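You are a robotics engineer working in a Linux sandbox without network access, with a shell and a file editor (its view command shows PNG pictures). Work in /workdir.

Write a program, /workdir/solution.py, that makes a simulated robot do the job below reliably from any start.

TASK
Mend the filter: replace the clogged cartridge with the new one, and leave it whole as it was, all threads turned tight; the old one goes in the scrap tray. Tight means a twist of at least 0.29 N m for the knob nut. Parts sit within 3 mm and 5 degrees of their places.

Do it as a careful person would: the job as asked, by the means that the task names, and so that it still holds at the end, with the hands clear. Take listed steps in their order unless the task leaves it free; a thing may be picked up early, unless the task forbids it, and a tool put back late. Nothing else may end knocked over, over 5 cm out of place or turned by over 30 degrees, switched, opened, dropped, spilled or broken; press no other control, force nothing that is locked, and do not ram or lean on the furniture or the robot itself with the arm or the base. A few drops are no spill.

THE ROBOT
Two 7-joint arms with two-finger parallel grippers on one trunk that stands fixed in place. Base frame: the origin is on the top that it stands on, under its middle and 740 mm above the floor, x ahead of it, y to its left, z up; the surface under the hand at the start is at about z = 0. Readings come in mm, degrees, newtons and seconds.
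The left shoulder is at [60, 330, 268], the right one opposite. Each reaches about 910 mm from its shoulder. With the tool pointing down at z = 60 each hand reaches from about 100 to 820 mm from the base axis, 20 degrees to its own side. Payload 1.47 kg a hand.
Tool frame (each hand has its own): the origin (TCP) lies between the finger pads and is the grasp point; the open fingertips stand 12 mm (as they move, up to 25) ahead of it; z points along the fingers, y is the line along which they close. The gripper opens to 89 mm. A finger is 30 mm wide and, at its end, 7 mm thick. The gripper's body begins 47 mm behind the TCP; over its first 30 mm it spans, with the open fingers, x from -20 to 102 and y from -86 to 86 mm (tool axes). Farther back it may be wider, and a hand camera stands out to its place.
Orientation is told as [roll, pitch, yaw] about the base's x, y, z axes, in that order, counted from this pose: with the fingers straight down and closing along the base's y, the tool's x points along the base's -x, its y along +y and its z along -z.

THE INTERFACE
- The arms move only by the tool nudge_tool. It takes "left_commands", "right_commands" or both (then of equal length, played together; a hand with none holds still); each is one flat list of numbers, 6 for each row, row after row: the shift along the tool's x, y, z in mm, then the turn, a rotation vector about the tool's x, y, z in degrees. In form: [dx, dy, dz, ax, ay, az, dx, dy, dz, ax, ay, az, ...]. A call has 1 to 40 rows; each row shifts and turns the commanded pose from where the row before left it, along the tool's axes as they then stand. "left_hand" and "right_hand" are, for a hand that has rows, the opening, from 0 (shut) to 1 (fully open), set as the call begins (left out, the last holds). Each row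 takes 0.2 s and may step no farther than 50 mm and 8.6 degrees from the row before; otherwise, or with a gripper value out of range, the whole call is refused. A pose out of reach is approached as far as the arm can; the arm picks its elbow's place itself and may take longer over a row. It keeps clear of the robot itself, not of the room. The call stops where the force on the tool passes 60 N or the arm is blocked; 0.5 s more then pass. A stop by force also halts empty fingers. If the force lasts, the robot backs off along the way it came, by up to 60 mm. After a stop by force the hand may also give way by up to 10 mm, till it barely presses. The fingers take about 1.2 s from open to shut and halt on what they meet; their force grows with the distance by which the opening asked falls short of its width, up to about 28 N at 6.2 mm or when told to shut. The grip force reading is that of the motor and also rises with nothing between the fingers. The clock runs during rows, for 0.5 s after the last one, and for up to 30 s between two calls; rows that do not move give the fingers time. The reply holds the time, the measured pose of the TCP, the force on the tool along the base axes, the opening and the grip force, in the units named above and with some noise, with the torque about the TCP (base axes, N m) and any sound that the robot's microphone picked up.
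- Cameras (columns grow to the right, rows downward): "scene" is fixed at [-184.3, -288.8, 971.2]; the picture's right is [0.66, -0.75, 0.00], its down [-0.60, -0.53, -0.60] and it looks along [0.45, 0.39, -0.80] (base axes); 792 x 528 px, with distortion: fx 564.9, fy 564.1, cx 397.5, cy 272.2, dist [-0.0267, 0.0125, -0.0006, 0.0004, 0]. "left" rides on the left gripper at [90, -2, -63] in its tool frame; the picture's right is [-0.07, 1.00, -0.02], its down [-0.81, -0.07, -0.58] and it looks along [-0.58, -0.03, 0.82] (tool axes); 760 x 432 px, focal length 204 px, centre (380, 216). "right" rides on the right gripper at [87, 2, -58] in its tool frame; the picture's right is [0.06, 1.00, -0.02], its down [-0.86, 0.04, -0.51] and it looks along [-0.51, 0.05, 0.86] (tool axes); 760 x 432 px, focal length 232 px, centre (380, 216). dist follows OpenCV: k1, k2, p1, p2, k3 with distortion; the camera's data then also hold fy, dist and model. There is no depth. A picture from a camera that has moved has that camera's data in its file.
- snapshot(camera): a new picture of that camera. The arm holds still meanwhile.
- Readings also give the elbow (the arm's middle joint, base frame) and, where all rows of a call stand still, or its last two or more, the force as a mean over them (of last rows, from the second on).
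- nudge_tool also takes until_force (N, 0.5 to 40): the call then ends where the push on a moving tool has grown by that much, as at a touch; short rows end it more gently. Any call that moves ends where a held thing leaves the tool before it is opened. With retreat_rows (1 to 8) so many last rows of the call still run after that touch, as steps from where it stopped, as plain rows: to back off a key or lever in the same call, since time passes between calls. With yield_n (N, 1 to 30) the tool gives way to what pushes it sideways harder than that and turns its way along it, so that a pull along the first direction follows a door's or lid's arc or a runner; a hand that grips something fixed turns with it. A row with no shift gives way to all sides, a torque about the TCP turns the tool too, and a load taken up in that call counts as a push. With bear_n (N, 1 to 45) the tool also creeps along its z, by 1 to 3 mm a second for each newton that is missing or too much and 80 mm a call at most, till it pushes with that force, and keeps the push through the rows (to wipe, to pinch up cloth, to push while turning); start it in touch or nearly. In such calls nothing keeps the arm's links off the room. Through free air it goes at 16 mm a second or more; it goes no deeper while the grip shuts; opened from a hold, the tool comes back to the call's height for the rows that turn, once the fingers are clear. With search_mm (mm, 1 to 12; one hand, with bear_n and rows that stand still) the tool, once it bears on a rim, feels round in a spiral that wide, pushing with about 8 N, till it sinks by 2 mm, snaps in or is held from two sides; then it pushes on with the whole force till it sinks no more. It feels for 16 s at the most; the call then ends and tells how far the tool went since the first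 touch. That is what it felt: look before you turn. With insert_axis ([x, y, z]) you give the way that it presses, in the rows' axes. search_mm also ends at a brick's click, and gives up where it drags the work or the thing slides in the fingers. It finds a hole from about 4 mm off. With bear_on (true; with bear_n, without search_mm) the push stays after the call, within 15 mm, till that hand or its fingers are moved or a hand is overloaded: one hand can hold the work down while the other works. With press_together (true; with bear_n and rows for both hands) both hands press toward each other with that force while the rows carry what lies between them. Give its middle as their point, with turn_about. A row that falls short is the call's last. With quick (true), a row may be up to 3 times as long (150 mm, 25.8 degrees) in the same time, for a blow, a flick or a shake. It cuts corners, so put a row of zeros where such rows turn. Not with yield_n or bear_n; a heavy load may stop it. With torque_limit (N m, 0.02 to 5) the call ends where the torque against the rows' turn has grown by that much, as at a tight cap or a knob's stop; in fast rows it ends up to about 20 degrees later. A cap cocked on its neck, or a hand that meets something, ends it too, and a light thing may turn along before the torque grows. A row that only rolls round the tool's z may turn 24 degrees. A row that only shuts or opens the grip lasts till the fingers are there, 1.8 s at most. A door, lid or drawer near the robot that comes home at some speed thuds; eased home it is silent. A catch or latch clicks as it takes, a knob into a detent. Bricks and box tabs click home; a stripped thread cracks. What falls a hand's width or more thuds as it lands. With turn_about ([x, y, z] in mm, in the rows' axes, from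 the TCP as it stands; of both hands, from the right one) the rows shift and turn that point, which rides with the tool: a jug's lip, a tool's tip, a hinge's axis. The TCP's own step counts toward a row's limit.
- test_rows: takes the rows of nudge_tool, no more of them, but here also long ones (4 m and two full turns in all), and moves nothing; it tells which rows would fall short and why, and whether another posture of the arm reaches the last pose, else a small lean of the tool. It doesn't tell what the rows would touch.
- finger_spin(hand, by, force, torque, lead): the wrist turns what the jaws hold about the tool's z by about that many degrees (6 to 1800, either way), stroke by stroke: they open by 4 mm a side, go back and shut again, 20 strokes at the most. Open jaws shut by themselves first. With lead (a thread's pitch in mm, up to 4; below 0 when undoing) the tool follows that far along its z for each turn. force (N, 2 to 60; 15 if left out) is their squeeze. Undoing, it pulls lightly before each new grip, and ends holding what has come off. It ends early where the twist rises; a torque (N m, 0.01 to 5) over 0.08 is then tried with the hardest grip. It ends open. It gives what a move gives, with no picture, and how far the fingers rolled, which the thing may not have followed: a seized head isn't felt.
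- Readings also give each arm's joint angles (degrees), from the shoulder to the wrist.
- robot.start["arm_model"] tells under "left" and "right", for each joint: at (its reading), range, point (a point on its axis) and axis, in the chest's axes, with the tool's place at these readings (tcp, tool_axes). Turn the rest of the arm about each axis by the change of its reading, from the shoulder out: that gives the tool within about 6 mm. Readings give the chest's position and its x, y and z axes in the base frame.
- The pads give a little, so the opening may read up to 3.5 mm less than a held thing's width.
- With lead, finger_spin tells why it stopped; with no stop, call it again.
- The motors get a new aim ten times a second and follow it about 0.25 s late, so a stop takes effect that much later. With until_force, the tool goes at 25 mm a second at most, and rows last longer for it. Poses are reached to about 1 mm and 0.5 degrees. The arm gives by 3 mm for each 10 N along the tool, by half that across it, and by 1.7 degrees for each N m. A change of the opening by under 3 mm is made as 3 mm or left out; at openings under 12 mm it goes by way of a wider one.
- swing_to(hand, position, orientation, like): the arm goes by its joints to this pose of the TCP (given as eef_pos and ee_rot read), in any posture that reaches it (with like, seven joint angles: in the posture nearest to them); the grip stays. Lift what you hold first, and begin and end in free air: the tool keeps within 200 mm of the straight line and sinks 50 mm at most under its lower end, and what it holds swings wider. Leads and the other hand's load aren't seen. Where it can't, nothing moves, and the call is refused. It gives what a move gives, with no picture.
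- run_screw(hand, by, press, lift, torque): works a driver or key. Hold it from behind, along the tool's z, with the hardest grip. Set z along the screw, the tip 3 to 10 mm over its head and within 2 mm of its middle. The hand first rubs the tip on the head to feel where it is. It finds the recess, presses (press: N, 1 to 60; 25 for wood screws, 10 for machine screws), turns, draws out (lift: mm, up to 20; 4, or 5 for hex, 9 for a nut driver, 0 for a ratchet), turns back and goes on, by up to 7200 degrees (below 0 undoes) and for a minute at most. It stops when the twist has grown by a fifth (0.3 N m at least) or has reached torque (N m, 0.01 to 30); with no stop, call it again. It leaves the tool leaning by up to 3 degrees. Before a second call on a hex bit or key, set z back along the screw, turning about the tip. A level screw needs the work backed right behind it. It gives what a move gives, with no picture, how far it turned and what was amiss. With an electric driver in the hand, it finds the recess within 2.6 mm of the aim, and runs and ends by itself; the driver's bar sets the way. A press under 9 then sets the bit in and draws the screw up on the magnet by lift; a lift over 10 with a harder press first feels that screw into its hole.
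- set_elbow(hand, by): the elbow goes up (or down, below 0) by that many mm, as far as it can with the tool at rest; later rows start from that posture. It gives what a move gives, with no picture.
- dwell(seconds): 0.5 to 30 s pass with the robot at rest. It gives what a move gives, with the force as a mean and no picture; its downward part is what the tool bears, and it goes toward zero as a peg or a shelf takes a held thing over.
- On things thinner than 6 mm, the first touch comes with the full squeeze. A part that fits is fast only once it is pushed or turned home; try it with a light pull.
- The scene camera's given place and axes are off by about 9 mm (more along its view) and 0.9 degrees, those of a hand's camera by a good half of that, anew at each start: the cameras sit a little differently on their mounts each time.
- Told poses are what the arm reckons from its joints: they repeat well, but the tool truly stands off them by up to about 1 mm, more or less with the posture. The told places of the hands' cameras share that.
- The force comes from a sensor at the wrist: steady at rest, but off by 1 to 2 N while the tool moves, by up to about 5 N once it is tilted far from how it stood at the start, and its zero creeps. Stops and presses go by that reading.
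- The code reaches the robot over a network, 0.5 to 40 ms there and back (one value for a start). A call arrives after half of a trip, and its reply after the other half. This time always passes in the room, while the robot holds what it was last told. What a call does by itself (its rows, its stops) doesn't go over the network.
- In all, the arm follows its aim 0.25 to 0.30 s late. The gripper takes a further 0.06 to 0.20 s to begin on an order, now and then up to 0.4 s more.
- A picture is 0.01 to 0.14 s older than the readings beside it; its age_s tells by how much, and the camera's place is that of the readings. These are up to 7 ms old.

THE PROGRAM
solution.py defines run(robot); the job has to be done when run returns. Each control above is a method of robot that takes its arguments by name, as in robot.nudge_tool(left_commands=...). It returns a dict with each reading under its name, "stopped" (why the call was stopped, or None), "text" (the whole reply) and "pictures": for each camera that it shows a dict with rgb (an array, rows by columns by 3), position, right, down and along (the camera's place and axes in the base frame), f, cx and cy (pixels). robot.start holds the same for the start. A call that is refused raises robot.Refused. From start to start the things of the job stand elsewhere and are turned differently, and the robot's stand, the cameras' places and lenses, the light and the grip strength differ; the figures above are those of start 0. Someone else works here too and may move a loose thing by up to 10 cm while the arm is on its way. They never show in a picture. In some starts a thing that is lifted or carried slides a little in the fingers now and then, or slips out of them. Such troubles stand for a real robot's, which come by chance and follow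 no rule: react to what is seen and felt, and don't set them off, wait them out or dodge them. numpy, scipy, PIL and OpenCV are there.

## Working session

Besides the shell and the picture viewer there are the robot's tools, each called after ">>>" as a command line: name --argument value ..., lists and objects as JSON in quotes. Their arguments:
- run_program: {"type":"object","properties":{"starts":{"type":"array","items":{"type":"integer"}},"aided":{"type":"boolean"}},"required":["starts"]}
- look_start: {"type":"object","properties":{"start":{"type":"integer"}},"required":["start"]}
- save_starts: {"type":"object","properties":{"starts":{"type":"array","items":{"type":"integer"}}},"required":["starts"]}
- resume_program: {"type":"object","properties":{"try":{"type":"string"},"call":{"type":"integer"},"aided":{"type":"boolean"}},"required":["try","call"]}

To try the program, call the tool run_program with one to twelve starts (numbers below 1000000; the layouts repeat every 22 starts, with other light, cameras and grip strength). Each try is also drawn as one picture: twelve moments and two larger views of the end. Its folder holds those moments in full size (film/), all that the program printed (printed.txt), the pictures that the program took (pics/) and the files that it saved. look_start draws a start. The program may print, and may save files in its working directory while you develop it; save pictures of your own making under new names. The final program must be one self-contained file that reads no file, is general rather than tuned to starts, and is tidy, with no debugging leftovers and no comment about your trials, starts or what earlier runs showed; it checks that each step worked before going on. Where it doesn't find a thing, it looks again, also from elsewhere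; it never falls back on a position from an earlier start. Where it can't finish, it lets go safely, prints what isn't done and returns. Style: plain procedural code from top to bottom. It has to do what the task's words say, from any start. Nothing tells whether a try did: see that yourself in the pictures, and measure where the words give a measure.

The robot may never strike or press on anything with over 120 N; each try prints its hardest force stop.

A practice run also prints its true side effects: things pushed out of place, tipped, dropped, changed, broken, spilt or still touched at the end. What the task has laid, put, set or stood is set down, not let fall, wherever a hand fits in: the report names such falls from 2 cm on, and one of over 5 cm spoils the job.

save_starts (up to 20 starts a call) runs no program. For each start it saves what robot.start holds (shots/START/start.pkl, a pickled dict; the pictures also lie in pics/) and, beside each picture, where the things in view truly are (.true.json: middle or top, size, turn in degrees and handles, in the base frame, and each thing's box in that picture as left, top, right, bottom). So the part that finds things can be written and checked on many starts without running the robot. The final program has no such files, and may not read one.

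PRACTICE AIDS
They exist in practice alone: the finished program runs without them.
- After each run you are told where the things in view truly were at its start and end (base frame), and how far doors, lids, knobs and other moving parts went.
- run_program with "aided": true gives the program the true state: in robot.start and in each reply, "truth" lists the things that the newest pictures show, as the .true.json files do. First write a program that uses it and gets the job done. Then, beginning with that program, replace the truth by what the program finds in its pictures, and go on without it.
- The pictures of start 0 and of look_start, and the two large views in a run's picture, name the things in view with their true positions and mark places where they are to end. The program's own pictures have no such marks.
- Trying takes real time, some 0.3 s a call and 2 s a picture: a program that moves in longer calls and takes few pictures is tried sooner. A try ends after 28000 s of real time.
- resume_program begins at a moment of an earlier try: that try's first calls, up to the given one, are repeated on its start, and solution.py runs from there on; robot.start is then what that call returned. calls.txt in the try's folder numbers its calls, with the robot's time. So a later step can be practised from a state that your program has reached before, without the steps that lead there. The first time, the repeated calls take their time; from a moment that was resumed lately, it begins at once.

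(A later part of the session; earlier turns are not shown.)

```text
truly, at the start (base frame, mm): filter housing middle [265.0, 54.0, 78.0], turned -85.0 degrees; new cartridge middle [389.0, 252.0, 42.0], turned 170.0 degrees; filter cover middle [265.0, 54.0, 108.0], turned -85.0 degrees; knob nut middle [265.0, 54.0, 154.0], turned -85.0 degrees; clogged cartridge middle [265.0, 54.0, 68.0], turned -85.0 degrees; tray top [278.0, -274.0, 3.0], turned -80.0 degrees; leaflet middle [591.0, 139.0, 131.0], turned -78.0 degrees; scrap tray middle [278.0, -274.0, 16.0], turned -80.0 degrees
truly, at the end (base frame, mm): filter housing middle [265.0, 54.0, 78.0], turned -85.0 degrees; new cartridge middle [389.0, 252.0, 42.0], turned 170.0 degrees; filter cover middle [265.0, 54.0, 108.0], turned -85.0 degrees; knob nut middle [265.0, 54.0, 154.0], turned -61.0 degrees; clogged cartridge middle [265.0, 54.0, 68.0], turned -85.0 degrees; tray top [278.0, -274.0, 3.0], turned -80.0 degrees; leaflet middle [591.0, 139.0, 131.0], turned -78.0 degrees; scrap tray middle [278.0, -274.0, 16.0], turned -80.0 degrees
1, 0.04, 0.01] open 88.7 0.0 stop 
view t 17.9 [254.1, 33.3, 199.7] [-0.4, 35.2, -118.4] F [0.2, 0.1, 0.0] T [-0.01, 0.01, 0.03] open 88.7 0.2 stop 
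view t 21.5 [265.1, 54.8, 205.5] [0.1, 0.1, 141.9] F [0.4, 0.0, 0.2] T [0.01, 0.05, 0.0] open 88.7 0.1 stop 
view t 24.9 [264.8, 53.1, 196.1] [0.1, -0.1, -118.0] F [0.2, -0.1, 0.1] T [0.02, 0.03, 0.0] open 88.7 0.0 stop 
view t 28.3 [265.2, 54.3, 205.7] [0.1, -0.1, -18.0] F [0.2, -0.1, -0.2] T [0.01, 0.03, 0.0] open 88.7 0.1 stop 
grip t 34.3 [264.7, 54.3, 168.4] [-0.1, 0.1, -18.0] F [2.6, -1.0, 0.0] T [0.6, 0.1, -0.11] open 43.1 26.8 stop 
undo t 35.8 [264.8, 54.3, 168.4] [-0.1, 0.2, -15.3] F [0.8, 3.4, 0.0] T [-0.38, 0.33, 0.11] open 43.1 27.1 stop 
   TRUE knob nut [265.0, 54.0, 154.0] -82.0 0 [142.0, 166.0]
   TRUE filter housing [265.0, 54.0, 78.0] -85.0 0 [-1.0, 157.0]
undo t 37.1 [264.8, 54.4, 168.4] [-0.1, 0.3, -12.3] F [-0.9, -3.1, 2.8] T [0.02, -0.35, 0.01] open 43.1 27.2 stop 
   TRUE knob nut [265.0, 54.0, 154.0] -79.0 0 [142.0, 166.0]
   TRUE filter housing [265.0, 54.0, 78.0] -85.0 0 [-1.0, 157.0]
undo t 38.5 [264.8, 54.4, 168.4] [-0.1, 0.3, -9.3] F [0.3, 0.0, 0.3] T [0.01, -0.01, 0.0] open 43.1 27.6 stop 
   TRUE knob nut [265.0, 54.0, 154.0] -76.0 0 [142.0, 166.0]
   TRUE filter housing [265.0, 54.0, 78.0] -85.0 0 [-1.0, 157.0]
undo t 39.9 [264.8, 54.4, 168.5] [-0.1, 0.3, -6.5] F [0.1, -0.1, 0.3] T [0.02, 0.0, 0.01] open 43.1 26.9 stop 
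   TRUE knob nut [265.0, 54.0, 154.0] -73.0 0 [142.0, 166.0]
   TRUE filter housing [265.0, 54.0, 78.0] -85.0 0 [-1.0, 157.0]
undo t 41.2 [264.8, 54.5, 168.5] [-0.1, 0.3, -3.3] F [0.1, 0.1, 0.2] T [0.0, 0.01, 0.01] open 43.1 26.9 stop 
   TRUE knob nut [265.0, 54.0, 154.0] -70.0 0 [142.0, 166.0]
   TRUE filter housing [265.0, 54.0, 78.0] -85.0 0 [-1.0, 157.0]
undo t 42.6 [264.8, 54.5, 168.5] [-0.1, 0.3, -0.2] F [-0.2, 0.1, 0.1] T [0.02, -0.01, -0.01] open 43.1 26.9 stop 
   TRUE knob nut [265.0, 54.0, 154.0] -67.0 0 [142.0, 166.0]
   TRUE filter housing [265.0, 54.0, 78.0] -85.0 0 [-1.0, 157.0]
undo t 44.0 [264.8, 54.5, 168.5] [-0.1, 0.3, 2.7] F [0.0, 0.1, 0.4] T [0.01, 0.02, -0.01] open 43.1 27.3 stop 
   TRUE knob nut [265.0, 54.0, 154.0] -64.0 0 [142.0, 166.0]
   TRUE filter housing [265.0, 54.0, 78.0] -85.0 0 [-1.0, 157.0]
undo t 45.3 [264.8, 54.5, 168.5] [-0.1, 0.3, 5.6] F [-0.1, 0.2, 0.1] T [-0.01, -0.01, 0.01] open 43.1 27.2 stop 
   TRUE knob nut [265.0, 54.0, 154.0] -61.0 0 [142.0, 166.0]
   TRUE filter housing [265.0, 54.0, 78.0] -85.0 0 [-1.0, 157.0]

start 10: the program ran to its end; ended at 45 s after 30 calls; force stops 0; side effects: rf knob is still touched; rf knob was turned back after it was tightened; picture: runs/009_start10/film.png
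truly, at the start (base frame, mm): filter housing middle [325.0, 36.0, 70.0], turned -43.0 degrees; new cartridge middle [90.0, 198.0, 35.0], turned -14.0 degrees; filter cover middle [325.0, 36.0, 99.0], turned -43.0 degrees; knob nut middle [325.0, 36.0, 144.0], turned -108.0 degrees; clogged cartridge middle [325.0, 36.0, 60.0], turned -43.0 degrees; tray top [283.0, -186.0, -3.0], turned -100.0 degrees; scrap tray middle [283.0, -186.0, 12.0], turned -100.0 degrees; leaflet middle [559.0, 225.0, 126.0], turned -79.0 degrees
truly, at the end (base frame, mm): filter housing middle [325.0, 36.0, 70.0], turned -43.0 degrees; new cartridge middle [90.0, 198.0, 35.0], turned -14.0 degrees; filter cover middle [325.0, 36.0, 99.0], turned -43.0 degrees; knob nut middle [325.0, 36.0, 145.0], turned -84.0 degrees; clogged cartridge middle [325.0, 36.0, 60.0], turned -43.0 degrees; tray top [283.0, -186.0, -3.0], turned -100.0 degrees; scrap tray middle [283.0, -186.0, 12.0], turned -100.0 degrees; leaflet middle [559.0, 225.0, 126.0], turned -79.0 degrees
1] open 88.8 0.1 stop 
view t 17.6 [311.7, 17.2, 188.9] [0.1, 35.0, -126.0] F [-2.5, 0.2, 1.2] T [-0.13, -0.26, -0.19] open 88.8 0.1 stop 
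view t 21.3 [324.9, 36.4, 196.4] [0.2, 0.0, 134.4] F [0.0, 0.3, 0.1] T [-0.05, -0.01, 0.01] open 88.8 0.0 stop 
view t 24.7 [324.8, 36.2, 186.0] [-0.1, 0.1, -125.8] F [0.0, 0.1, 0.1] T [-0.02, 0.0, 0.0] open 88.8 0.1 stop 
view t 28.1 [324.7, 36.1, 195.4] [0.1, 0.0, -26.3] F [0.0, 0.3, 0.2] T [-0.05, -0.02, -0.01] open 88.8 0.1 stop 
grip t 34.1 [325.3, 35.8, 157.8] [0.1, 0.0, -25.9] F [0.0, 0.4, 0.5] T [-0.05, -0.03, 0.0] open 41.6 27.4 stop 
undo t 35.5 [325.3, 35.8, 157.8] [0.1, 0.0, -23.0] F [0.0, 0.0, 0.3] T [0.01, -0.03, -0.02] open 41.6 27.3 stop 
   TRUE knob nut [325.0, 36.0, 144.0] -105.0 0 [133.0, 156.0]
   TRUE filter housing [325.0, 36.0, 70.0] -43.0 0 [-7.0, 146.0]
undo t 36.9 [325.3, 35.8, 157.8] [0.1, 0.0, -19.7] F [0.1, 0.1, 0.3] T [0.0, 0.0, -0.01] open 41.6 27.3 stop 
   TRUE knob nut [325.0, 36.0, 144.0] -101.0 0 [133.0, 156.0]
   TRUE filter housing [325.0, 36.0, 70.0] -43.0 0 [-7.0, 146.0]
undo t 38.3 [325.3, 35.8, 157.8] [0.1, 0.0, -16.7] F [0.0, 0.1, 0.3] T [0.01, -0.01, -0.02] open 41.6 27.3 stop 
   TRUE knob nut [325.0, 36.0, 144.0] -98.0 0 [133.0, 156.0]
   TRUE filter housing [325.0, 36.0, 70.0] -43.0 0 [-7.0, 146.0]
undo t 39.7 [325.3, 35.8, 157.8] [0.1, 0.0, -13.8] F [-0.4, -0.5, 0.3] T [0.05, 0.0, -0.02] open 41.6 27.3 stop 
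   TRUE knob nut [325.0, 36.0, 144.0] -95.0 0 [133.0, 156.0]
   TRUE filter housing [325.0, 36.0, 70.0] -43.0 0 [-7.0, 146.0]
undo t 41.0 [325.3, 35.8, 157.8] [0.1, 0.0, -10.9] F [-0.2, 0.0, 0.2] T [0.0, -0.02, -0.02] open 41.6 27.5 stop 
   TRUE knob nut [325.0, 36.0, 145.0] -93.0 0 [133.0, 156.0]
   TRUE filter housing [325.0, 36.0, 70.0] -43.0 0 [-7.0, 146.0]
undo t 42.4 [325.3, 35.8, 157.8] [0.1, 0.0, -7.7] F [-0.1, 0.1, 0.4] T [-0.01, -0.03, -0.01] open 41.6 27.7 stop 
   TRUE knob nut [325.0, 36.0, 145.0] -89.0 0 [133.0, 156.0]
   TRUE filter housing [325.0, 36.0, 70.0] -43.0 0 [-7.0, 146.0]
undo t 43.8 [325.3, 35.8, 157.9] [0.1, 0.0, -4.6] F [-0.2, 0.0, 0.4] T [0.01, -0.02, -0.02] open 41.6 27.1 stop 
   TRUE knob nut [325.0, 36.0, 145.0] -86.0 0 [133.0, 156.0]
   TRUE filter housing [325.0, 36.0, 70.0] -43.0 0 [-7.0, 146.0]
undo t 45.1 [325.3, 35.8, 157.9] [0.1, 0.0, -2.0] F [-0.2, 0.2, 0.4] T [-0.03, -0.04, -0.02] open 41.6 27.4 stop 
   TRUE knob nut [325.0, 36.0, 145.0] -84.0 0 [133.0, 156.0]
   TRUE filter housing [325.0, 36.0, 70.0] -43.0 0 [-7.0, 146.0]

start 14: the program ran to its end; ended at 46 s after 30 calls; force stops 0; side effects: rf knob is still touched; rf knob was turned back after it was tightened; picture: runs/009_start14/film.png
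truly, at the start (base frame, mm): filter housing middle [291.0, 0.0, 76.0], turned -93.0 degrees; new cartridge middle [352.0, 202.0, 40.0], turned 96.0 degrees; filter cover middle [291.0, 0.0, 107.0], turned -93.0 degrees; knob nut middle [291.0, 0.0, 155.0], turned 130.0 degrees; clogged cartridge middle [291.0, 0.0, 66.0], turned -93.0 degrees; tray top [304.0, -220.0, -1.0], turned -89.0 degrees; leaflet middle [555.0, 172.0, 127.0], turned -94.0 degrees; scrap tray middle [304.0, -220.0, 12.0], turned -89.0 degrees
truly, at the end (base frame, mm): filter housing middle [291.0, 0.0, 76.0], turned -93.0 degrees; new cartridge middle [352.0, 202.0, 40.0], turned 96.0 degrees; filter cover middle [291.0, 0.0, 107.0], turned -93.0 degrees; knob nut middle [291.0, 0.0, 156.0], turned 154.0 degrees; clogged cartridge middle [291.0, 0.0, 66.0], turned -93.0 degrees; tray top [304.0, -220.0, -1.0], turned -89.0 degrees; scrap tray middle [304.0, -220.0, 12.0], turned -89.0 degrees; leaflet middle [555.0, 172.0, 127.0], turned -94.0 degrees
 0.01] open 88.7 0.1 stop 
view t 18.9 [278.4, -19.5, 199.8] [0.2, 35.0, -124.6] F [-1.3, 1.0, -0.4] T [-0.06, -0.21, -0.15] open 88.7 0.1 stop 
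view t 22.5 [291.4, 0.2, 206.9] [-0.3, 0.1, 134.6] F [0.1, 0.1, -0.1] T [-0.02, 0.01, 0.0] open 88.7 0.1 stop 
view t 25.9 [290.4, 0.3, 196.7] [0.0, -0.4, -124.9] F [0.0, 0.1, 0.2] T [-0.01, -0.02, 0.0] open 88.7 0.1 stop 
view t 29.3 [290.8, -0.6, 207.0] [0.3, -0.2, -25.0] F [-0.3, 0.1, -0.2] T [-0.01, -0.04, -0.01] open 88.7 0.1 stop 
grip t 35.3 [290.2, -0.1, 169.2] [-0.1, 0.5, -25.1] F [-2.4, -2.5, 1.6] T [0.04, -0.03, -0.01] open 44.4 27.3 stop 
undo t 36.7 [290.2, -0.1, 169.2] [0.0, 0.5, -21.9] F [-2.5, -2.3, 1.2] T [0.03, -0.03, -0.03] open 44.4 27.4 stop 
   TRUE knob nut [291.0, 0.0, 155.0] 133.0 0 [143.0, 168.0]
   TRUE filter housing [291.0, 0.0, 76.0] -93.0 0 [-5.0, 158.0]
undo t 38.0 [290.2, -0.1, 169.2] [0.0, 0.5, -19.2] F [-3.1, -2.2, 1.3] T [0.05, -0.05, -0.03] open 44.4 27.4 stop 
   TRUE knob nut [291.0, 0.0, 156.0] 136.0 0 [143.0, 168.0]
   TRUE filter housing [291.0, 0.0, 76.0] -93.0 0 [-5.0, 158.0]
undo t 39.4 [290.2, -0.1, 169.2] [0.1, 0.5, -16.0] F [-3.5, -3.1, 1.4] T [0.26, 0.04, -0.03] open 44.4 27.6 stop 
   TRUE knob nut [291.0, 0.0, 156.0] 139.0 0 [143.0, 168.0]
   TRUE filter housing [291.0, 0.0, 76.0] -93.0 0 [-5.0, 158.0]
undo t 40.8 [290.2, -0.1, 169.2] [0.2, 0.4, -12.8] F [-3.0, -3.2, 1.6] T [0.27, 0.16, -0.01] open 44.4 27.9 stop 
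   TRUE knob nut [291.0, 0.0, 156.0] 142.0 0 [143.0, 168.0]
   TRUE filter housing [291.0, 0.0, 76.0] -93.0 0 [-5.0, 158.0]
undo t 42.1 [290.2, -0.1, 169.2] [0.3, 0.4, -10.1] F [-2.9, -3.7, 1.7] T [0.28, 0.12, -0.04] open 44.4 27.8 stop 
   TRUE knob nut [291.0, 0.0, 156.0] 145.0 0 [143.0, 168.0]
   TRUE filter housing [291.0, 0.0, 76.0] -93.0 0 [-5.0, 158.0]
undo t 43.5 [290.2, -0.1, 169.2] [0.4, 0.3, -6.8] F [-3.1, -3.7, 1.7] T [0.24, 0.1, -0.02] open 44.4 27.2 stop 
   TRUE knob nut [291.0, 0.0, 156.0] 148.0 0 [143.0, 168.0]
   TRUE filter housing [291.0, 0.0, 76.0] -93.0 0 [-5.0, 158.0]
undo t 44.8 [290.2, -0.2, 169.2] [0.4, 0.3, -4.2] F [-3.6, -3.6, 1.9] T [0.22, 0.12, 0.0] open 44.4 27.2 stop 
   TRUE knob nut [291.0, 0.0, 156.0] 151.0 0 [143.0, 168.0]
   TRUE filter housing [291.0, 0.0, 76.0] -93.0 0 [-5.0, 158.0]
undo t 46.2 [290.2, -0.2, 169.2] [0.5, 0.2, -0.9] F [-3.7, -3.5, 1.7] T [0.23, 0.12, -0.02] open 44.4 27.2 stop 
   TRUE knob nut [291.0, 0.0, 156.0] 154.0 0 [143.0, 168.0]
   TRUE filter housing [291.0, 0.0, 76.0] -93.0 0 [-5.0, 158.0]

start 15: the program ran to its end; ended at 47 s after 30 calls; force stops 0; side effects: rf knob is still touched; rf knob was turned back after it was tightened; picture: runs/009_start15/film.png
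truly, at the start (base frame, mm): filter housing middle [264.0, 20.0, 72.0], turned -102.0 degrees; new cartridge middle [223.0, 180.0, 36.0], turned -74.0 degrees; filter cover middle [264.0, 20.0, 103.0], turned -102.0 degrees; knob nut middle [264.0, 20.0, 149.0], turned -102.0 degrees; clogged cartridge middle [264.0, 20.0, 62.0], turned -102.0 degrees; tray top [265.0, -259.0, -4.0], turned -85.0 degrees; leaflet middle [404.0, 395.0, 124.0], turned -83.0 degrees; scrap tray middle [265.0, -259.0, 9.0], turned -85.0 degrees
truly, at the end (base frame, mm): filter housing middle [265.0, 20.0, 72.0], turned -103.0 degrees; new cartridge middle [223.0, 180.0, 36.0], turned -74.0 degrees; filter cover middle [265.0, 20.0, 103.0], turned -103.0 degrees; knob nut middle [265.0, 20.0, 149.0], turned -78.0 degrees; clogged cartridge middle [265.0, 20.0, 62.0], turned -103.0 degrees; tray top [265.0, -259.0, -4.0], turned -85.0 degrees; scrap tray middle [265.0, -259.0, 9.0], turned -85.0 degrees; leaflet middle [404.0, 395.0, 124.0], turned -83.0 degrees
8.8 0.0 stop 
view t 19.1 [252.5, -0.3, 193.2] [-0.1, 35.0, -120.0] F [-0.2, 2.2, 1.5] T [-0.39, 0.06, -0.06] open 88.8 0.1 stop 
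view t 22.7 [263.8, 20.5, 201.5] [0.1, 0.3, 139.5] F [-0.1, -0.1, -0.1] T [0.02, -0.02, 0.0] open 88.8 0.1 stop 
view t 26.1 [264.4, 20.4, 191.0] [-0.1, 0.2, -120.0] F [-0.2, -0.1, -0.2] T [0.03, -0.03, 0.0] open 88.8 0.0 stop 
view t 29.5 [263.8, 19.9, 200.8] [0.0, 0.1, -20.4] F [-0.2, 0.3, -0.2] T [-0.04, -0.02, 0.0] open 88.8 0.0 stop 
grip t 35.6 [264.9, 19.7, 163.5] [0.1, 0.2, -20.5] F [0.8, 2.1, 3.4] T [-0.87, 0.08, 0.14] open 43.6 27.2 stop 
undo t 37.0 [265.0, 19.6, 163.5] [0.0, -0.1, -17.4] F [0.9, -4.5, 4.0] T [0.39, -0.1, -0.05] open 43.6 27.3 stop 
   TRUE knob nut [265.0, 20.0, 149.0] -99.0 0 [137.0, 161.0]
   TRUE filter housing [265.0, 20.0, 72.0] -103.0 0 [-9.0, 152.0]
undo t 38.4 [264.9, 19.6, 163.5] [0.0, -0.1, -14.3] F [1.2, -3.3, 3.7] T [-0.01, 0.0, 0.0] open 43.6 26.7 stop 
   TRUE knob nut [265.0, 20.0, 149.0] -96.0 0 [137.0, 161.0]
   TRUE filter housing [265.0, 20.0, 72.0] -103.0 0 [-9.0, 152.0]
undo t 39.8 [264.9, 19.6, 163.5] [0.0, -0.1, -11.2] F [2.1, -2.6, 2.9] T [0.01, 0.04, -0.02] open 43.6 26.6 stop 
   TRUE knob nut [265.0, 20.0, 149.0] -93.0 0 [137.0, 161.0]
   TRUE filter housing [265.0, 20.0, 72.0] -103.0 0 [-9.0, 152.0]
undo t 41.2 [264.9, 19.6, 163.5] [0.0, -0.1, -8.3] F [2.2, -2.5, 3.0] T [0.0, 0.03, -0.03] open 43.6 26.8 stop 
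   TRUE knob nut [265.0, 20.0, 149.0] -90.0 0 [137.0, 161.0]
   TRUE filter housing [265.0, 20.0, 72.0] -103.0 0 [-9.0, 152.0]
undo t 42.5 [264.6, 19.6, 163.7] [0.0, -0.2, -5.5] F [1.7, -2.4, 2.9] T [0.01, 0.0, -0.02] open 43.6 26.8 stop 
   TRUE knob nut [265.0, 20.0, 149.0] -87.0 0 [137.0, 161.0]
   TRUE filter housing [265.0, 20.0, 72.0] -103.0 0 [-9.0, 152.0]
undo t 43.9 [264.6, 19.6, 163.7] [0.0, -0.2, -2.4] F [1.6, -2.3, 2.8] T [0.02, 0.02, -0.02] open 43.6 27.3 stop 
   TRUE knob nut [265.0, 20.0, 149.0] -84.0 0 [137.0, 161.0]
   TRUE filter housing [265.0, 20.0, 72.0] -103.0 0 [-9.0, 152.0]
undo t 45.3 [264.6, 19.6, 163.7] [0.0, -0.2, 0.7] F [1.6, -2.4, 3.1] T [0.02, 0.02, -0.03] open 43.6 26.9 stop 
   TRUE knob nut [265.0, 20.0, 149.0] -81.0 0 [137.0, 161.0]
   TRUE filter housing [265.0, 20.0, 72.0] -103.0 0 [-9.0, 152.0]
undo t 46.7 [264.6, 19.6, 163.7] [0.0, -0.2, 3.7] F [2.1, -2.5, 2.9] T [0.02, 0.03, -0.02] open 43.6 27.1 stop 
   TRUE knob nut [265.0, 20.0, 149.0] -78.0 0 [137.0, 161.0]
   TRUE filter housing [265.0, 20.0, 72.0] -103.0 0 [-9.0, 152.0]

start 16: the program ran to its end; ended at 46 s after 30 calls; force stops 0; side effects: rf knob is still touched; rf knob was turned back after it was tightened; picture: runs/009_start16/film.png
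truly, at the start (base frame, mm): filter housing middle [357.0, -17.0, 77.0], turned -86.0 degrees; new cartridge middle [176.0, 252.0, 41.0], turned 35.0 degrees; filter cover middle [357.0, -17.0, 107.0], turned -86.0 degrees; knob nut middle [357.0, -17.0, 153.0], turned -86.0 degrees; clogged cartridge middle [357.0, -17.0, 67.0], turned -86.0 degrees; tray top [318.0, -242.0, 1.0], turned -81.0 degrees; leaflet middle [542.0, 172.0, 130.0], turned -73.0 degrees; scrap tray middle [318.0, -242.0, 16.0], turned -81.0 degrees
truly, at the end (base frame, mm): filter housing middle [357.0, -17.0, 77.0], turned -86.0 degrees; new cartridge middle [176.0, 252.0, 41.0], turned 35.0 degrees; filter cover middle [357.0, -17.0, 107.0], turned -86.0 degrees; knob nut middle [357.0, -17.0, 153.0], turned -62.0 degrees; clogged cartridge middle [357.0, -17.0, 67.0], turned -86.0 degrees; tray top [318.0, -242.0, 1.0], turned -81.0 degrees; leaflet middle [542.0, 172.0, 130.0], turned -73.0 degrees; scrap tray middle [318.0, -242.0, 16.0], turned -81.0 degrees
0.2 stop 
view t 18.7 [341.6, -33.9, 197.2] [0.0, 35.0, -133.3] F [-0.1, 0.0, -0.1] T [-0.01, 0.0, -0.01] open 88.8 0.1 stop 
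view t 22.3 [356.5, -16.5, 204.8] [-0.1, 0.2, 126.4] F [0.4, -0.2, 0.3] T [0.02, 0.04, 0.01] open 88.8 0.2 stop 
view t 25.7 [357.3, -17.0, 195.0] [0.0, 0.1, -133.5] F [0.0, -0.2, 0.3] T [0.02, -0.01, 0.01] open 88.8 0.1 stop 
view t 29.1 [356.8, -16.7, 205.0] [-0.2, 0.1, -33.4] F [0.1, -0.2, 0.2] T [0.02, 0.02, 0.0] open 88.8 0.0 stop 
grip t 35.2 [357.5, -16.6, 167.7] [0.2, 0.3, -33.4] F [1.5, 3.2, 0.2] T [-0.1, 0.05, 0.14] open 43.2 27.5 stop 
undo t 36.6 [357.5, -16.7, 167.7] [0.2, 0.3, -30.6] F [1.8, 3.3, 0.2] T [-0.24, -0.15, 0.03] open 43.2 26.6 stop 
   TRUE knob nut [357.0, -17.0, 153.0] -83.0 0 [141.0, 165.0]
   TRUE filter housing [357.0, -17.0, 77.0] -86.0 0 [-3.0, 156.0]
undo t 37.9 [357.4, -16.7, 167.7] [0.2, 0.2, -27.6] F [1.3, 3.1, 0.0] T [-0.09, -0.08, 0.05] open 43.2 27.1 stop 
   TRUE knob nut [357.0, -17.0, 153.0] -80.0 0 [141.0, 165.0]
   TRUE filter housing [357.0, -17.0, 77.0] -86.0 0 [-3.0, 156.0]
undo t 39.3 [357.4, -16.7, 167.7] [0.2, 0.2, -24.5] F [1.7, 2.8, 0.1] T [0.0, 0.05, 0.0] open 43.2 27.3 stop 
   TRUE knob nut [357.0, -17.0, 153.0] -77.0 0 [141.0, 165.0]
   TRUE filter housing [357.0, -17.0, 77.0] -86.0 0 [-3.0, 156.0]
undo t 40.6 [357.4, -16.8, 167.7] [0.2, 0.2, -21.8] F [1.8, 2.9, 0.0] T [0.0, 0.05, -0.02] open 43.2 27.3 stop 
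   TRUE knob nut [357.0, -17.0, 153.0] -75.0 0 [141.0, 165.0]
   TRUE filter housing [357.0, -17.0, 77.0] -86.0 0 [-3.0, 156.0]
undo t 42.0 [357.4, -16.8, 167.7] [0.2, 0.2, -18.4] F [1.8, 2.8, 0.0] T [0.01, 0.04, -0.02] open 43.2 27.5 stop 
   TRUE knob nut [357.0, -17.0, 153.0] -71.0 0 [141.0, 165.0]
   TRUE filter housing [357.0, -17.0, 77.0] -86.0 0 [-3.0, 156.0]
undo t 43.4 [357.4, -16.8, 167.7] [0.2, 0.2, -15.5] F [1.9, 2.9, -0.1] T [0.0, 0.07, -0.01] open 43.2 26.7 stop 
   TRUE knob nut [357.0, -17.0, 153.0] -68.0 0 [141.0, 165.0]
   TRUE filter housing [357.0, -17.0, 77.0] -86.0 0 [-3.0, 156.0]
undo t 44.7 [357.4, -16.9, 167.8] [0.2, 0.2, -12.8] F [1.8, 2.9, 0.2] T [0.01, 0.06, -0.01] open 43.2 27.4 stop 
   TRUE knob nut [357.0, -17.0, 153.0] -66.0 0 [141.0, 165.0]
   TRUE filter housing [357.0, -17.0, 77.0] -86.0 0 [-3.0, 156.0]
undo t 46.1 [357.4, -16.9, 167.8] [0.2, 0.2, -9.5] F [0.3, 0.1, 0.2] T [0.03, 0.01, 0.0] open 43.2 26.9 stop 
   TRUE knob nut [357.0, -17.0, 153.0] -62.0 0 [141.0, 165.0]
   TRUE filter housing [357.0, -17.0, 77.0] -86.0 0 [-3.0, 156.0]

start 17: the program ran to its end; ended at 46 s after 30 calls; force stops 0; side effects: rf knob is still touched; rf knob was turned back after it was tightened; picture: runs/009_start17/film.png
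truly, at the start (base frame, mm): filter housing middle [306.0, -35.0, 73.0], turned -140.0 degrees; new cartridge middle [271.0, 164.0, 39.0], turned 14.0 degrees; filter cover middle [306.0, -35.0, 101.0], turned -140.0 degrees; knob nut middle [306.0, -35.0, 145.0], turned -140.0 degrees; clogged cartridge middle [306.0, -35.0, 64.0], turned -140.0 degrees; tray top [291.0, -239.0, 3.0], turned -88.0 degrees; leaflet middle [588.0, 209.0, 131.0], turned -88.0 degrees; scrap tray middle [291.0, -239.0, 17.0], turned -88.0 degrees
truly, at the end (base frame, mm): filter housing middle [306.0, -35.0, 73.0], turned -140.0 degrees; new cartridge middle [271.0, 164.0, 39.0], turned 14.0 degrees; filter cover middle [306.0, -35.0, 101.0], turned -140.0 degrees; knob nut middle [306.0, -35.0, 145.0], turned -116.0 degrees; clogged cartridge middle [306.0, -35.0, 64.0], turned -140.0 degrees; tray top [291.0, -239.0, 3.0], turned -88.0 degrees; scrap tray middle [291.0, -239.0, 17.0], turned -88.0 degrees; leaflet middle [588.0, 209.0, 131.0], turned -88.0 degrees
5, 34.9, -129.4] F [-0.5, 0.1, 0.1] T [-0.02, -0.07, -0.04] open 88.8 0.0 stop 
view t 22.1 [306.3, -34.8, 197.6] [0.0, -0.4, 129.9] F [0.0, -0.3, -0.4] T [0.02, -0.01, -0.01] open 88.8 0.0 stop 
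view t 25.4 [305.4, -35.1, 186.9] [0.2, -0.1, -129.6] F [-0.1, 0.0, -0.1] T [-0.01, -0.01, 0.01] open 88.8 0.1 stop 
view t 28.8 [306.6, -35.2, 196.6] [0.1, 0.0, -30.0] F [-0.4, -0.3, 0.0] T [0.02, -0.06, -0.01] open 88.8 0.1 stop 
grip t 34.7 [305.6, -34.4, 159.0] [0.0, 0.1, -29.9] F [2.7, 2.8, 0.1] T [0.2, 0.05, -0.03] open 40.4 26.8 stop 
undo t 36.1 [305.6, -34.5, 159.0] [0.0, 0.2, -26.8] F [-1.6, 2.7, 0.0] T [-0.37, 0.26, 0.07] open 40.4 27.1 stop 
   TRUE knob nut [306.0, -35.0, 145.0] -137.0 0 [133.0, 156.0]
   TRUE filter housing [306.0, -35.0, 73.0] -140.0 0 [-1.0, 147.0]
undo t 37.4 [305.7, -34.5, 158.9] [-0.1, 0.3, -24.0] F [-2.8, -3.5, 3.7] T [0.13, -0.24, -0.02] open 40.4 27.3 stop 
   TRUE knob nut [306.0, -35.0, 145.0] -134.0 0 [133.0, 156.0]
   TRUE filter housing [306.0, -35.0, 73.0] -140.0 0 [-1.0, 147.0]
undo t 38.8 [305.6, -34.5, 159.0] [-0.1, 0.2, -20.7] F [-2.0, -1.1, 1.7] T [-0.09, -0.12, 0.03] open 40.4 27.4 stop 
   TRUE knob nut [306.0, -35.0, 145.0] -130.0 0 [133.0, 156.0]
   TRUE filter housing [306.0, -35.0, 73.0] -140.0 0 [-1.0, 147.0]
undo t 40.1 [305.6, -34.5, 159.0] [-0.1, 0.2, -17.9] F [-0.2, -0.2, 0.0] T [0.01, -0.03, 0.01] open 40.4 27.3 stop 
   TRUE knob nut [306.0, -35.0, 145.0] -128.0 0 [133.0, 156.0]
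   TRUE filter housing [306.0, -35.0, 73.0] -140.0 0 [-1.0, 147.0]
undo t 41.5 [305.6, -34.6, 159.0] [-0.1, 0.2, -14.8] F [-0.3, -0.2, 0.1] T [0.02, -0.05, 0.01] open 40.4 27.1 stop 
   TRUE knob nut [306.0, -35.0, 145.0] -125.0 0 [133.0, 156.0]
   TRUE filter housing [306.0, -35.0, 73.0] -140.0 0 [-1.0, 147.0]
undo t 42.8 [305.6, -34.6, 159.0] [-0.1, 0.2, -11.9] F [0.0, -0.1, 0.1] T [0.0, 0.01, 0.0] open 40.4 27.3 stop 
   TRUE knob nut [306.0, -35.0, 145.0] -122.0 0 [133.0, 156.0]
   TRUE filter housing [306.0, -35.0, 73.0] -140.0 0 [-1.0, 147.0]
undo t 44.1 [305.6, -34.6, 159.0] [-0.1, 0.2, -8.9] F [0.0, -0.2, 0.1] T [0.02, -0.01, 0.0] open 40.4 27.5 stop 
   TRUE knob nut [306.0, -35.0, 145.0] -119.0 0 [133.0, 156.0]
   TRUE filter housing [306.0, -35.0, 73.0] -140.0 0 [-1.0, 147.0]
undo t 45.5 [305.6, -34.6, 159.0] [-0.1, 0.2, -6.0] F [-0.2, -0.3, -0.2] T [0.05, -0.02, 0.0] open 40.4 26.8 stop 
   TRUE knob nut [306.0, -35.0, 145.0] -116.0 0 [133.0, 156.0]
   TRUE filter housing [306.0, -35.0, 73.0] -140.0 0 [-1.0, 147.0]

start 18: the program ran to its end; ended at 47 s after 30 calls; force stops 0; side effects: rf knob is still touched; rf knob was turned back after it was tightened; picture: runs/009_start18/film.png
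truly, at the start (base frame, mm): filter housing middle [280.0, -54.0, 66.0], turned -84.0 degrees; new cartridge middle [162.0, 285.0, 32.0], turned -5.0 degrees; filter cover middle [280.0, -54.0, 95.0], turned -84.0 degrees; knob nut middle [280.0, -54.0, 141.0], turned 55.0 degrees; clogged cartridge middle [280.0, -54.0, 57.0], turned -84.0 degrees; tray top [258.0, -261.0, -6.0], turned -84.0 degrees; leaflet middle [524.0, 170.0, 123.0], turned -104.0 degrees; scrap tray middle [258.0, -261.0, 9.0], turned -84.0 degrees
truly, at the end (base frame, mm): filter housing middle [280.0, -54.0, 66.0], turned -84.0 degrees; new cartridge middle [162.0, 285.0, 32.0], turned -5.0 degrees; filter cover middle [280.0, -54.0, 95.0], turned -84.0 degrees; knob nut middle [280.0, -54.0, 141.0], turned 79.0 degrees; clogged cartridge middle [280.0, -54.0, 57.0], turned -84.0 degrees; tray top [258.0, -261.0, -6.0], turned -84.0 degrees; scrap tray middle [258.0, -261.0, 9.0], turned -84.0 degrees; leaflet middle [524.0, 170.0, 123.0], turned -104.0 degrees
0 [266.1, -72.7, 186.0] [-0.1, 35.0, -128.7] F [0.7, 0.5, 0.9] T [-0.12, 0.12, 0.05] open 88.8 0.0 stop 
view t 22.6 [279.8, -53.7, 192.2] [-0.1, 0.2, 131.5] F [-0.1, 0.1, -0.5] T [-0.01, -0.01, 0.0] open 88.8 0.0 stop 
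view t 26.1 [280.1, -54.3, 183.4] [-0.1, -0.4, -128.6] F [-0.2, -0.1, 0.1] T [0.02, -0.04, 0.0] open 88.8 0.0 stop 
view t 29.5 [280.0, -53.7, 192.7] [0.3, 0.2, -28.4] F [0.2, 0.1, 0.0] T [-0.01, 0.03, 0.0] open 88.8 0.0 stop 
grip t 35.6 [280.0, -53.9, 155.2] [0.1, -0.3, -28.4] F [-0.1, 0.3, 0.0] T [-0.05, 0.0, 0.0] open 41.1 27.1 stop 
undo t 37.0 [280.0, -53.9, 155.2] [0.1, -0.3, -25.4] F [0.2, 0.2, 0.4] T [-0.03, 0.02, -0.03] open 41.1 27.0 stop 
   TRUE knob nut [280.0, -54.0, 141.0] 58.0 0 [129.0, 152.0]
   TRUE filter housing [280.0, -54.0, 66.0] -84.0 0 [-10.0, 142.0]
undo t 38.4 [280.0, -53.9, 155.2] [0.1, -0.3, -22.7] F [0.3, 0.2, 0.3] T [-0.03, 0.04, 0.01] open 41.1 26.9 stop 
   TRUE knob nut [280.0, -54.0, 141.0] 61.0 0 [129.0, 152.0]
   TRUE filter housing [280.0, -54.0, 66.0] -84.0 0 [-10.0, 142.0]
undo t 39.8 [280.0, -53.9, 155.3] [0.1, -0.3, -19.6] F [0.3, 0.3, 0.5] T [-0.04, 0.04, -0.01] open 41.1 27.0 stop 
   TRUE knob nut [280.0, -54.0, 141.0] 64.0 0 [129.0, 152.0]
   TRUE filter housing [280.0, -54.0, 66.0] -84.0 0 [-10.0, 142.0]
undo t 41.2 [280.0, -53.9, 155.3] [0.1, -0.3, -16.7] F [0.0, 0.2, 0.0] T [-0.02, 0.01, -0.01] open 41.1 26.7 stop 
   TRUE knob nut [280.0, -54.0, 141.0] 67.0 0 [129.0, 152.0]
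   TRUE filter housing [280.0, -54.0, 66.0] -84.0 0 [-10.0, 142.0]
undo t 42.6 [280.0, -54.0, 155.3] [0.1, -0.3, -13.3] F [0.2, 0.2, 0.1] T [-0.03, 0.04, 0.0] open 41.1 26.6 stop 
   TRUE knob nut [280.0, -54.0, 141.0] 70.0 0 [129.0, 152.0]
   TRUE filter housing [280.0, -54.0, 66.0] -84.0 0 [-10.0, 142.0]
undo t 44.0 [280.0, -54.0, 155.3] [0.1, -0.3, -10.7] F [0.0, 0.0, 0.0] T [0.01, 0.01, -0.02] open 41.1 27.2 stop 
   TRUE knob nut [280.0, -54.0, 141.0] 73.0 0 [129.0, 152.0]
   TRUE filter housing [280.0, -54.0, 66.0] -84.0 0 [-10.0, 142.0]
undo t 45.4 [280.0, -54.0, 155.3] [0.1, -0.3, -7.4] F [-0.1, -0.1, 0.2] T [0.02, 0.0, -0.01] open 41.1 27.1 stop 
   TRUE knob nut [280.0, -54.0, 141.0] 76.0 0 [129.0, 152.0]
   TRUE filter housing [280.0, -54.0, 66.0] -84.0 0 [-10.0, 142.0]
undo t 46.8 [280.0, -54.0, 155.3] [0.1, -0.3, -4.5] F [-0.3, 0.1, 0.1] T [-0.02, -0.04, -0.01] open 41.1 27.5 stop 
   TRUE knob nut [280.0, -54.0, 141.0] 79.0 0 [129.0, 152.0]
   TRUE filter housing [280.0, -54.0, 66.0] -84.0 0 [-10.0, 142.0]

start 19: the program ran to its end; ended at 47 s after 30 calls; force stops 0; side effects: rf knob is still touched; rf knob was turned back after it was tightened; picture: runs/009_start19/film.png
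truly, at the start (base frame, mm): filter housing middle [142.0, -49.0, 76.0], turned -118.0 degrees; new cartridge middle [331.0, -153.0, 41.0], turned -109.0 degrees; filter cover middle [142.0, -49.0, 106.0], turned -118.0 degrees; knob nut middle [142.0, -49.0, 152.0], turned -12.0 degrees; clogged cartridge middle [142.0, -49.0, 66.0], turned -118.0 degrees; tray top [204.0, -360.0, 2.0], turned -95.0 degrees; leaflet middle [486.0, 170.0, 131.0], turned -102.0 degrees; scrap tray middle [204.0, -360.0, 15.0], turned -95.0 degrees
truly, at the end (base frame, mm): filter housing middle [142.0, -49.0, 76.0], turned -118.0 degrees; new cartridge middle [331.0, -153.0, 41.0], turned -109.0 degrees; filter cover middle [142.0, -49.0, 106.0], turned -118.0 degrees; knob nut middle [142.0, -49.0, 152.0], turned 12.0 degrees; clogged cartridge middle [142.0, -49.0, 66.0], turned -118.0 degrees; tray top [204.0, -360.0, 2.0], turned -95.0 degrees; scrap tray middle [204.0, -360.0, 15.0], turned -95.0 degrees; leaflet middle [486.0, 170.0, 131.0], turned -102.0 degrees
19.0 [134.2, -70.3, 196.4] [-0.5, 35.2, -106.6] F [0.1, -0.3, 0.6] T [-0.02, 0.01, 0.0] open 89.0 0.1 stop 
view t 22.6 [142.7, -49.9, 204.8] [0.3, 0.3, 153.3] F [0.1, -0.2, -0.1] T [0.02, 0.01, 0.0] open 89.0 0.0 stop 
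view t 26.0 [141.6, -48.7, 193.4] [-0.1, 0.1, -105.8] F [-0.1, -0.2, 0.5] T [0.03, -0.02, 0.0] open 89.0 0.0 stop 
view t 29.5 [142.2, -48.8, 204.1] [0.2, -0.1, -6.5] F [-0.2, 0.1, -0.1] T [-0.03, -0.03, 0.01] open 89.0 0.1 stop 
grip t 35.6 [142.1, -48.8, 166.2] [-0.1, 0.0, -6.1] F [-0.8, 3.9, 0.3] T [-0.01, -0.02, 0.01] open 42.2 27.5 stop 
undo t 37.0 [142.1, -48.8, 166.3] [-0.1, 0.0, -3.3] F [-0.4, 3.3, 0.4] T [0.01, -0.02, -0.02] open 42.2 27.6 stop 
   TRUE knob nut [142.0, -49.0, 152.0] -9.0 0 [140.0, 163.0]
   TRUE filter housing [142.0, -49.0, 76.0] -118.0 0 [-2.0, 154.0]
undo t 38.4 [142.1, -48.7, 166.3] [-0.1, 0.0, -0.2] F [-0.2, 3.2, -0.1] T [-0.03, -0.03, 0.0] open 42.2 27.9 stop 
   TRUE knob nut [142.0, -49.0, 152.0] -6.0 0 [140.0, 163.0]
   TRUE filter housing [142.0, -49.0, 76.0] -118.0 0 [-2.0, 154.0]
undo t 39.8 [142.2, -48.7, 166.3] [-0.1, 0.0, 2.9] F [-1.2, 3.6, 0.1] T [-0.06, -0.03, 0.01] open 42.2 27.7 stop 
   TRUE knob nut [142.0, -49.0, 152.0] -3.0 0 [140.0, 163.0]
   TRUE filter housing [142.0, -49.0, 76.0] -118.0 0 [-2.0, 154.0]
undo t 41.2 [142.2, -48.7, 166.3] [-0.1, 0.0, 5.7] F [-1.1, 3.1, 0.3] T [0.0, 0.01, -0.02] open 42.2 27.3 stop 
   TRUE knob nut [142.0, -49.0, 152.0] 0.0 0 [140.0, 163.0]
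   TRUE filter housing [142.0, -49.0, 76.0] -118.0 0 [-2.0, 154.0]
undo t 42.5 [142.2, -48.7, 166.3] [-0.1, 0.0, 8.5] F [-0.9, 3.3, 0.3] T [-0.06, -0.02, -0.03] open 42.2 27.5 stop 
   TRUE knob nut [142.0, -49.0, 152.0] 2.0 0 [140.0, 163.0]
   TRUE filter housing [142.0, -49.0, 76.0] -118.0 0 [-2.0, 154.0]
undo t 43.9 [142.2, -48.7, 166.3] [-0.1, 0.0, 11.6] F [-0.5, 2.9, 0.1] T [0.01, 0.02, -0.02] open 42.2 27.6 stop 
   TRUE knob nut [142.0, -49.0, 152.0] 6.0 0 [140.0, 163.0]
   TRUE filter housing [142.0, -49.0, 76.0] -118.0 0 [-2.0, 154.0]
undo t 45.3 [142.2, -48.7, 166.3] [-0.1, 0.0, 14.6] F [-0.7, 3.6, 0.3] T [0.0, -0.02, -0.02] open 42.2 27.8 stop 
   TRUE knob nut [142.0, -49.0, 152.0] 9.0 0 [140.0, 163.0]
   TRUE filter housing [142.0, -49.0, 76.0] -118.0 0 [-2.0, 154.0]
undo t 46.7 [142.1, -48.7, 166.3] [-0.1, 0.0, 17.8] F [-0.8, 3.2, 0.4] T [-0.04, -0.09, -0.02] open 42.2 27.1 stop 
   TRUE knob nut [142.0, -49.0, 152.0] 12.0 0 [140.0, 163.0]
   TRUE filter housing [142.0, -49.0, 76.0] -118.0 0 [-2.0, 154.0]

start 20: the program ran to its end; ended at 49 s after 30 calls; force stops 0; side effects: rf knob is still touched; rf knob was turned back after it was tightened; picture: runs/009_start20/film.png
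truly, at the start (base frame, mm): filter housing middle [215.0, -62.0, 71.0], turned -140.0 degrees; new cartridge middle [213.0, 193.0, 35.0], turned -79.0 degrees; filter cover middle [215.0, -62.0, 102.0], turned -140.0 degrees; knob nut middle [215.0, -62.0, 148.0], turned -140.0 degrees; clogged cartridge middle [215.0, -62.0, 61.0], turned -140.0 degrees; tray top [207.0, -379.0, -5.0], turned -92.0 degrees; leaflet middle [570.0, 108.0, 123.0], turned -112.0 degrees; scrap tray middle [207.0, -379.0, 9.0], turned -92.0 degrees
truly, at the end (base frame, mm): filter housing middle [214.0, -62.0, 71.0], turned -140.0 degrees; new cartridge middle [213.0, 193.0, 35.0], turned -79.0 degrees; filter cover middle [214.0, -62.0, 102.0], turned -140.0 degrees; knob nut middle [214.0, -62.0, 148.0], turned -116.0 degrees; clogged cartridge middle [214.0, -62.0, 61.0], turned -140.0 degrees; tray top [207.0, -379.0, -5.0], turned -92.0 degrees; scrap tray middle [207.0, -379.0, 9.0], turned -92.0 degrees; leaflet middle [570.0, 108.0, 123.0], turned -112.0 degrees
-82.1, 192.5] [-0.1, 34.7, -120.3] F [0.3, -0.7, 0.4] T [0.04, 0.06, 0.05] open 88.9 0.1 stop 
view t 23.9 [215.6, -62.2, 200.6] [-0.3, 0.0, 139.7] F [-0.2, -0.1, 0.4] T [0.01, -0.03, 0.0] open 88.9 0.1 stop 
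view t 27.4 [214.5, -61.3, 189.5] [-0.1, -0.1, -119.7] F [0.5, -0.3, 0.6] T [0.05, 0.05, 0.0] open 88.9 0.1 stop 
view t 30.9 [214.5, -62.4, 199.9] [0.0, 0.0, -20.3] F [-0.2, 0.0, 0.1] T [-0.01, -0.03, 0.0] open 88.9 0.1 stop 
grip t 36.7 [215.3, -62.0, 161.7] [-0.1, 0.0, -19.9] F [-0.4, -2.2, 0.4] T [0.51, -0.11, 0.0] open 43.9 27.1 stop 
undo t 38.3 [215.3, -62.0, 161.7] [0.1, -0.1, -16.6] F [1.0, 4.7, 0.4] T [-0.22, -0.09, 0.06] open 43.9 27.2 stop 
   TRUE knob nut [215.0, -62.0, 148.0] -137.0 0 [136.0, 160.0]
   TRUE filter housing [215.0, -62.0, 71.0] -140.0 0 [-9.0, 151.0]
undo t 39.8 [215.3, -61.9, 161.7] [0.1, -0.1, -13.9] F [0.9, 3.2, 0.4] T [-0.26, -0.02, 0.01] open 43.9 27.2 stop 
   TRUE knob nut [215.0, -62.0, 148.0] -134.0 0 [136.0, 160.0]
   TRUE filter housing [215.0, -62.0, 71.0] -140.0 0 [-9.0, 151.0]
undo t 41.9 [215.3, -61.8, 161.7] [0.0, -0.2, -11.0] F [-0.2, -0.8, 0.3] T [0.15, -0.02, 0.0] open 43.9 27.1 stop 
   TRUE knob nut [215.0, -62.0, 148.0] -131.0 0 [136.0, 160.0]
   TRUE filter housing [215.0, -62.0, 71.0] -140.0 0 [-9.0, 151.0]
undo t 43.3 [215.3, -61.8, 161.8] [0.0, -0.4, -7.8] F [0.9, 0.3, 0.2] T [0.04, 0.1, -0.04] open 43.9 26.9 stop 
   TRUE knob nut [215.0, -62.0, 148.0] -128.0 0 [136.0, 160.0]
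   TRUE filter housing [215.0, -62.0, 71.0] -140.0 0 [-9.0, 151.0]
undo t 44.6 [215.3, -61.7, 161.8] [0.0, -0.3, -4.8] F [2.0, 2.2, 0.4] T [0.13, -0.21, 0.01] open 43.9 27.4 stop 
   TRUE knob nut [215.0, -62.0, 148.0] -125.0 0 [136.0, 160.0]
   TRUE filter housing [215.0, -62.0, 71.0] -140.0 0 [-9.0, 151.0]
undo t 46.0 [215.2, -61.7, 161.8] [0.0, -0.4, -2.0] F [2.6, 1.3, 0.4] T [0.11, 0.0, -0.02] open 43.9 27.2 stop 
   TRUE knob nut [215.0, -62.0, 148.0] -122.0 0 [136.0, 160.0]
   TRUE filter housing [215.0, -62.0, 71.0] -140.0 0 [-9.0, 151.0]
undo t 47.4 [215.2, -61.7, 161.8] [0.1, -0.4, 1.4] F [0.6, 6.7, -0.1] T [-0.01, -0.16, -0.02] open 43.9 26.9 stop 
   TRUE knob nut [215.0, -62.0, 148.0] -119.0 0 [136.0, 160.0]
   TRUE filter housing [215.0, -62.0, 71.0] -140.0 0 [-9.0, 151.0]
undo t 48.7 [215.3, -61.7, 161.8] [0.1, -0.4, 4.1] F [1.2, 6.5, 0.3] T [0.04, -0.11, 0.01] open 43.9 27.7 stop 
   TRUE knob nut [215.0, -62.0, 148.0] -116.0 0 [136.0, 160.0]
   TRUE filter housing [215.0, -62.0, 71.0] -140.0 0 [-9.0, 151.0]
```

```bash
cd /workdir; ls runs
```

```text
003_start0
004_start0
005_start0
006_start19
007_start0
008_start0
009_start1
009_start10
009_start14
009_start15
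009_start16
009_start17
009_start18
009_start19
009_start20
009_start3
009_start6
009_start7
```

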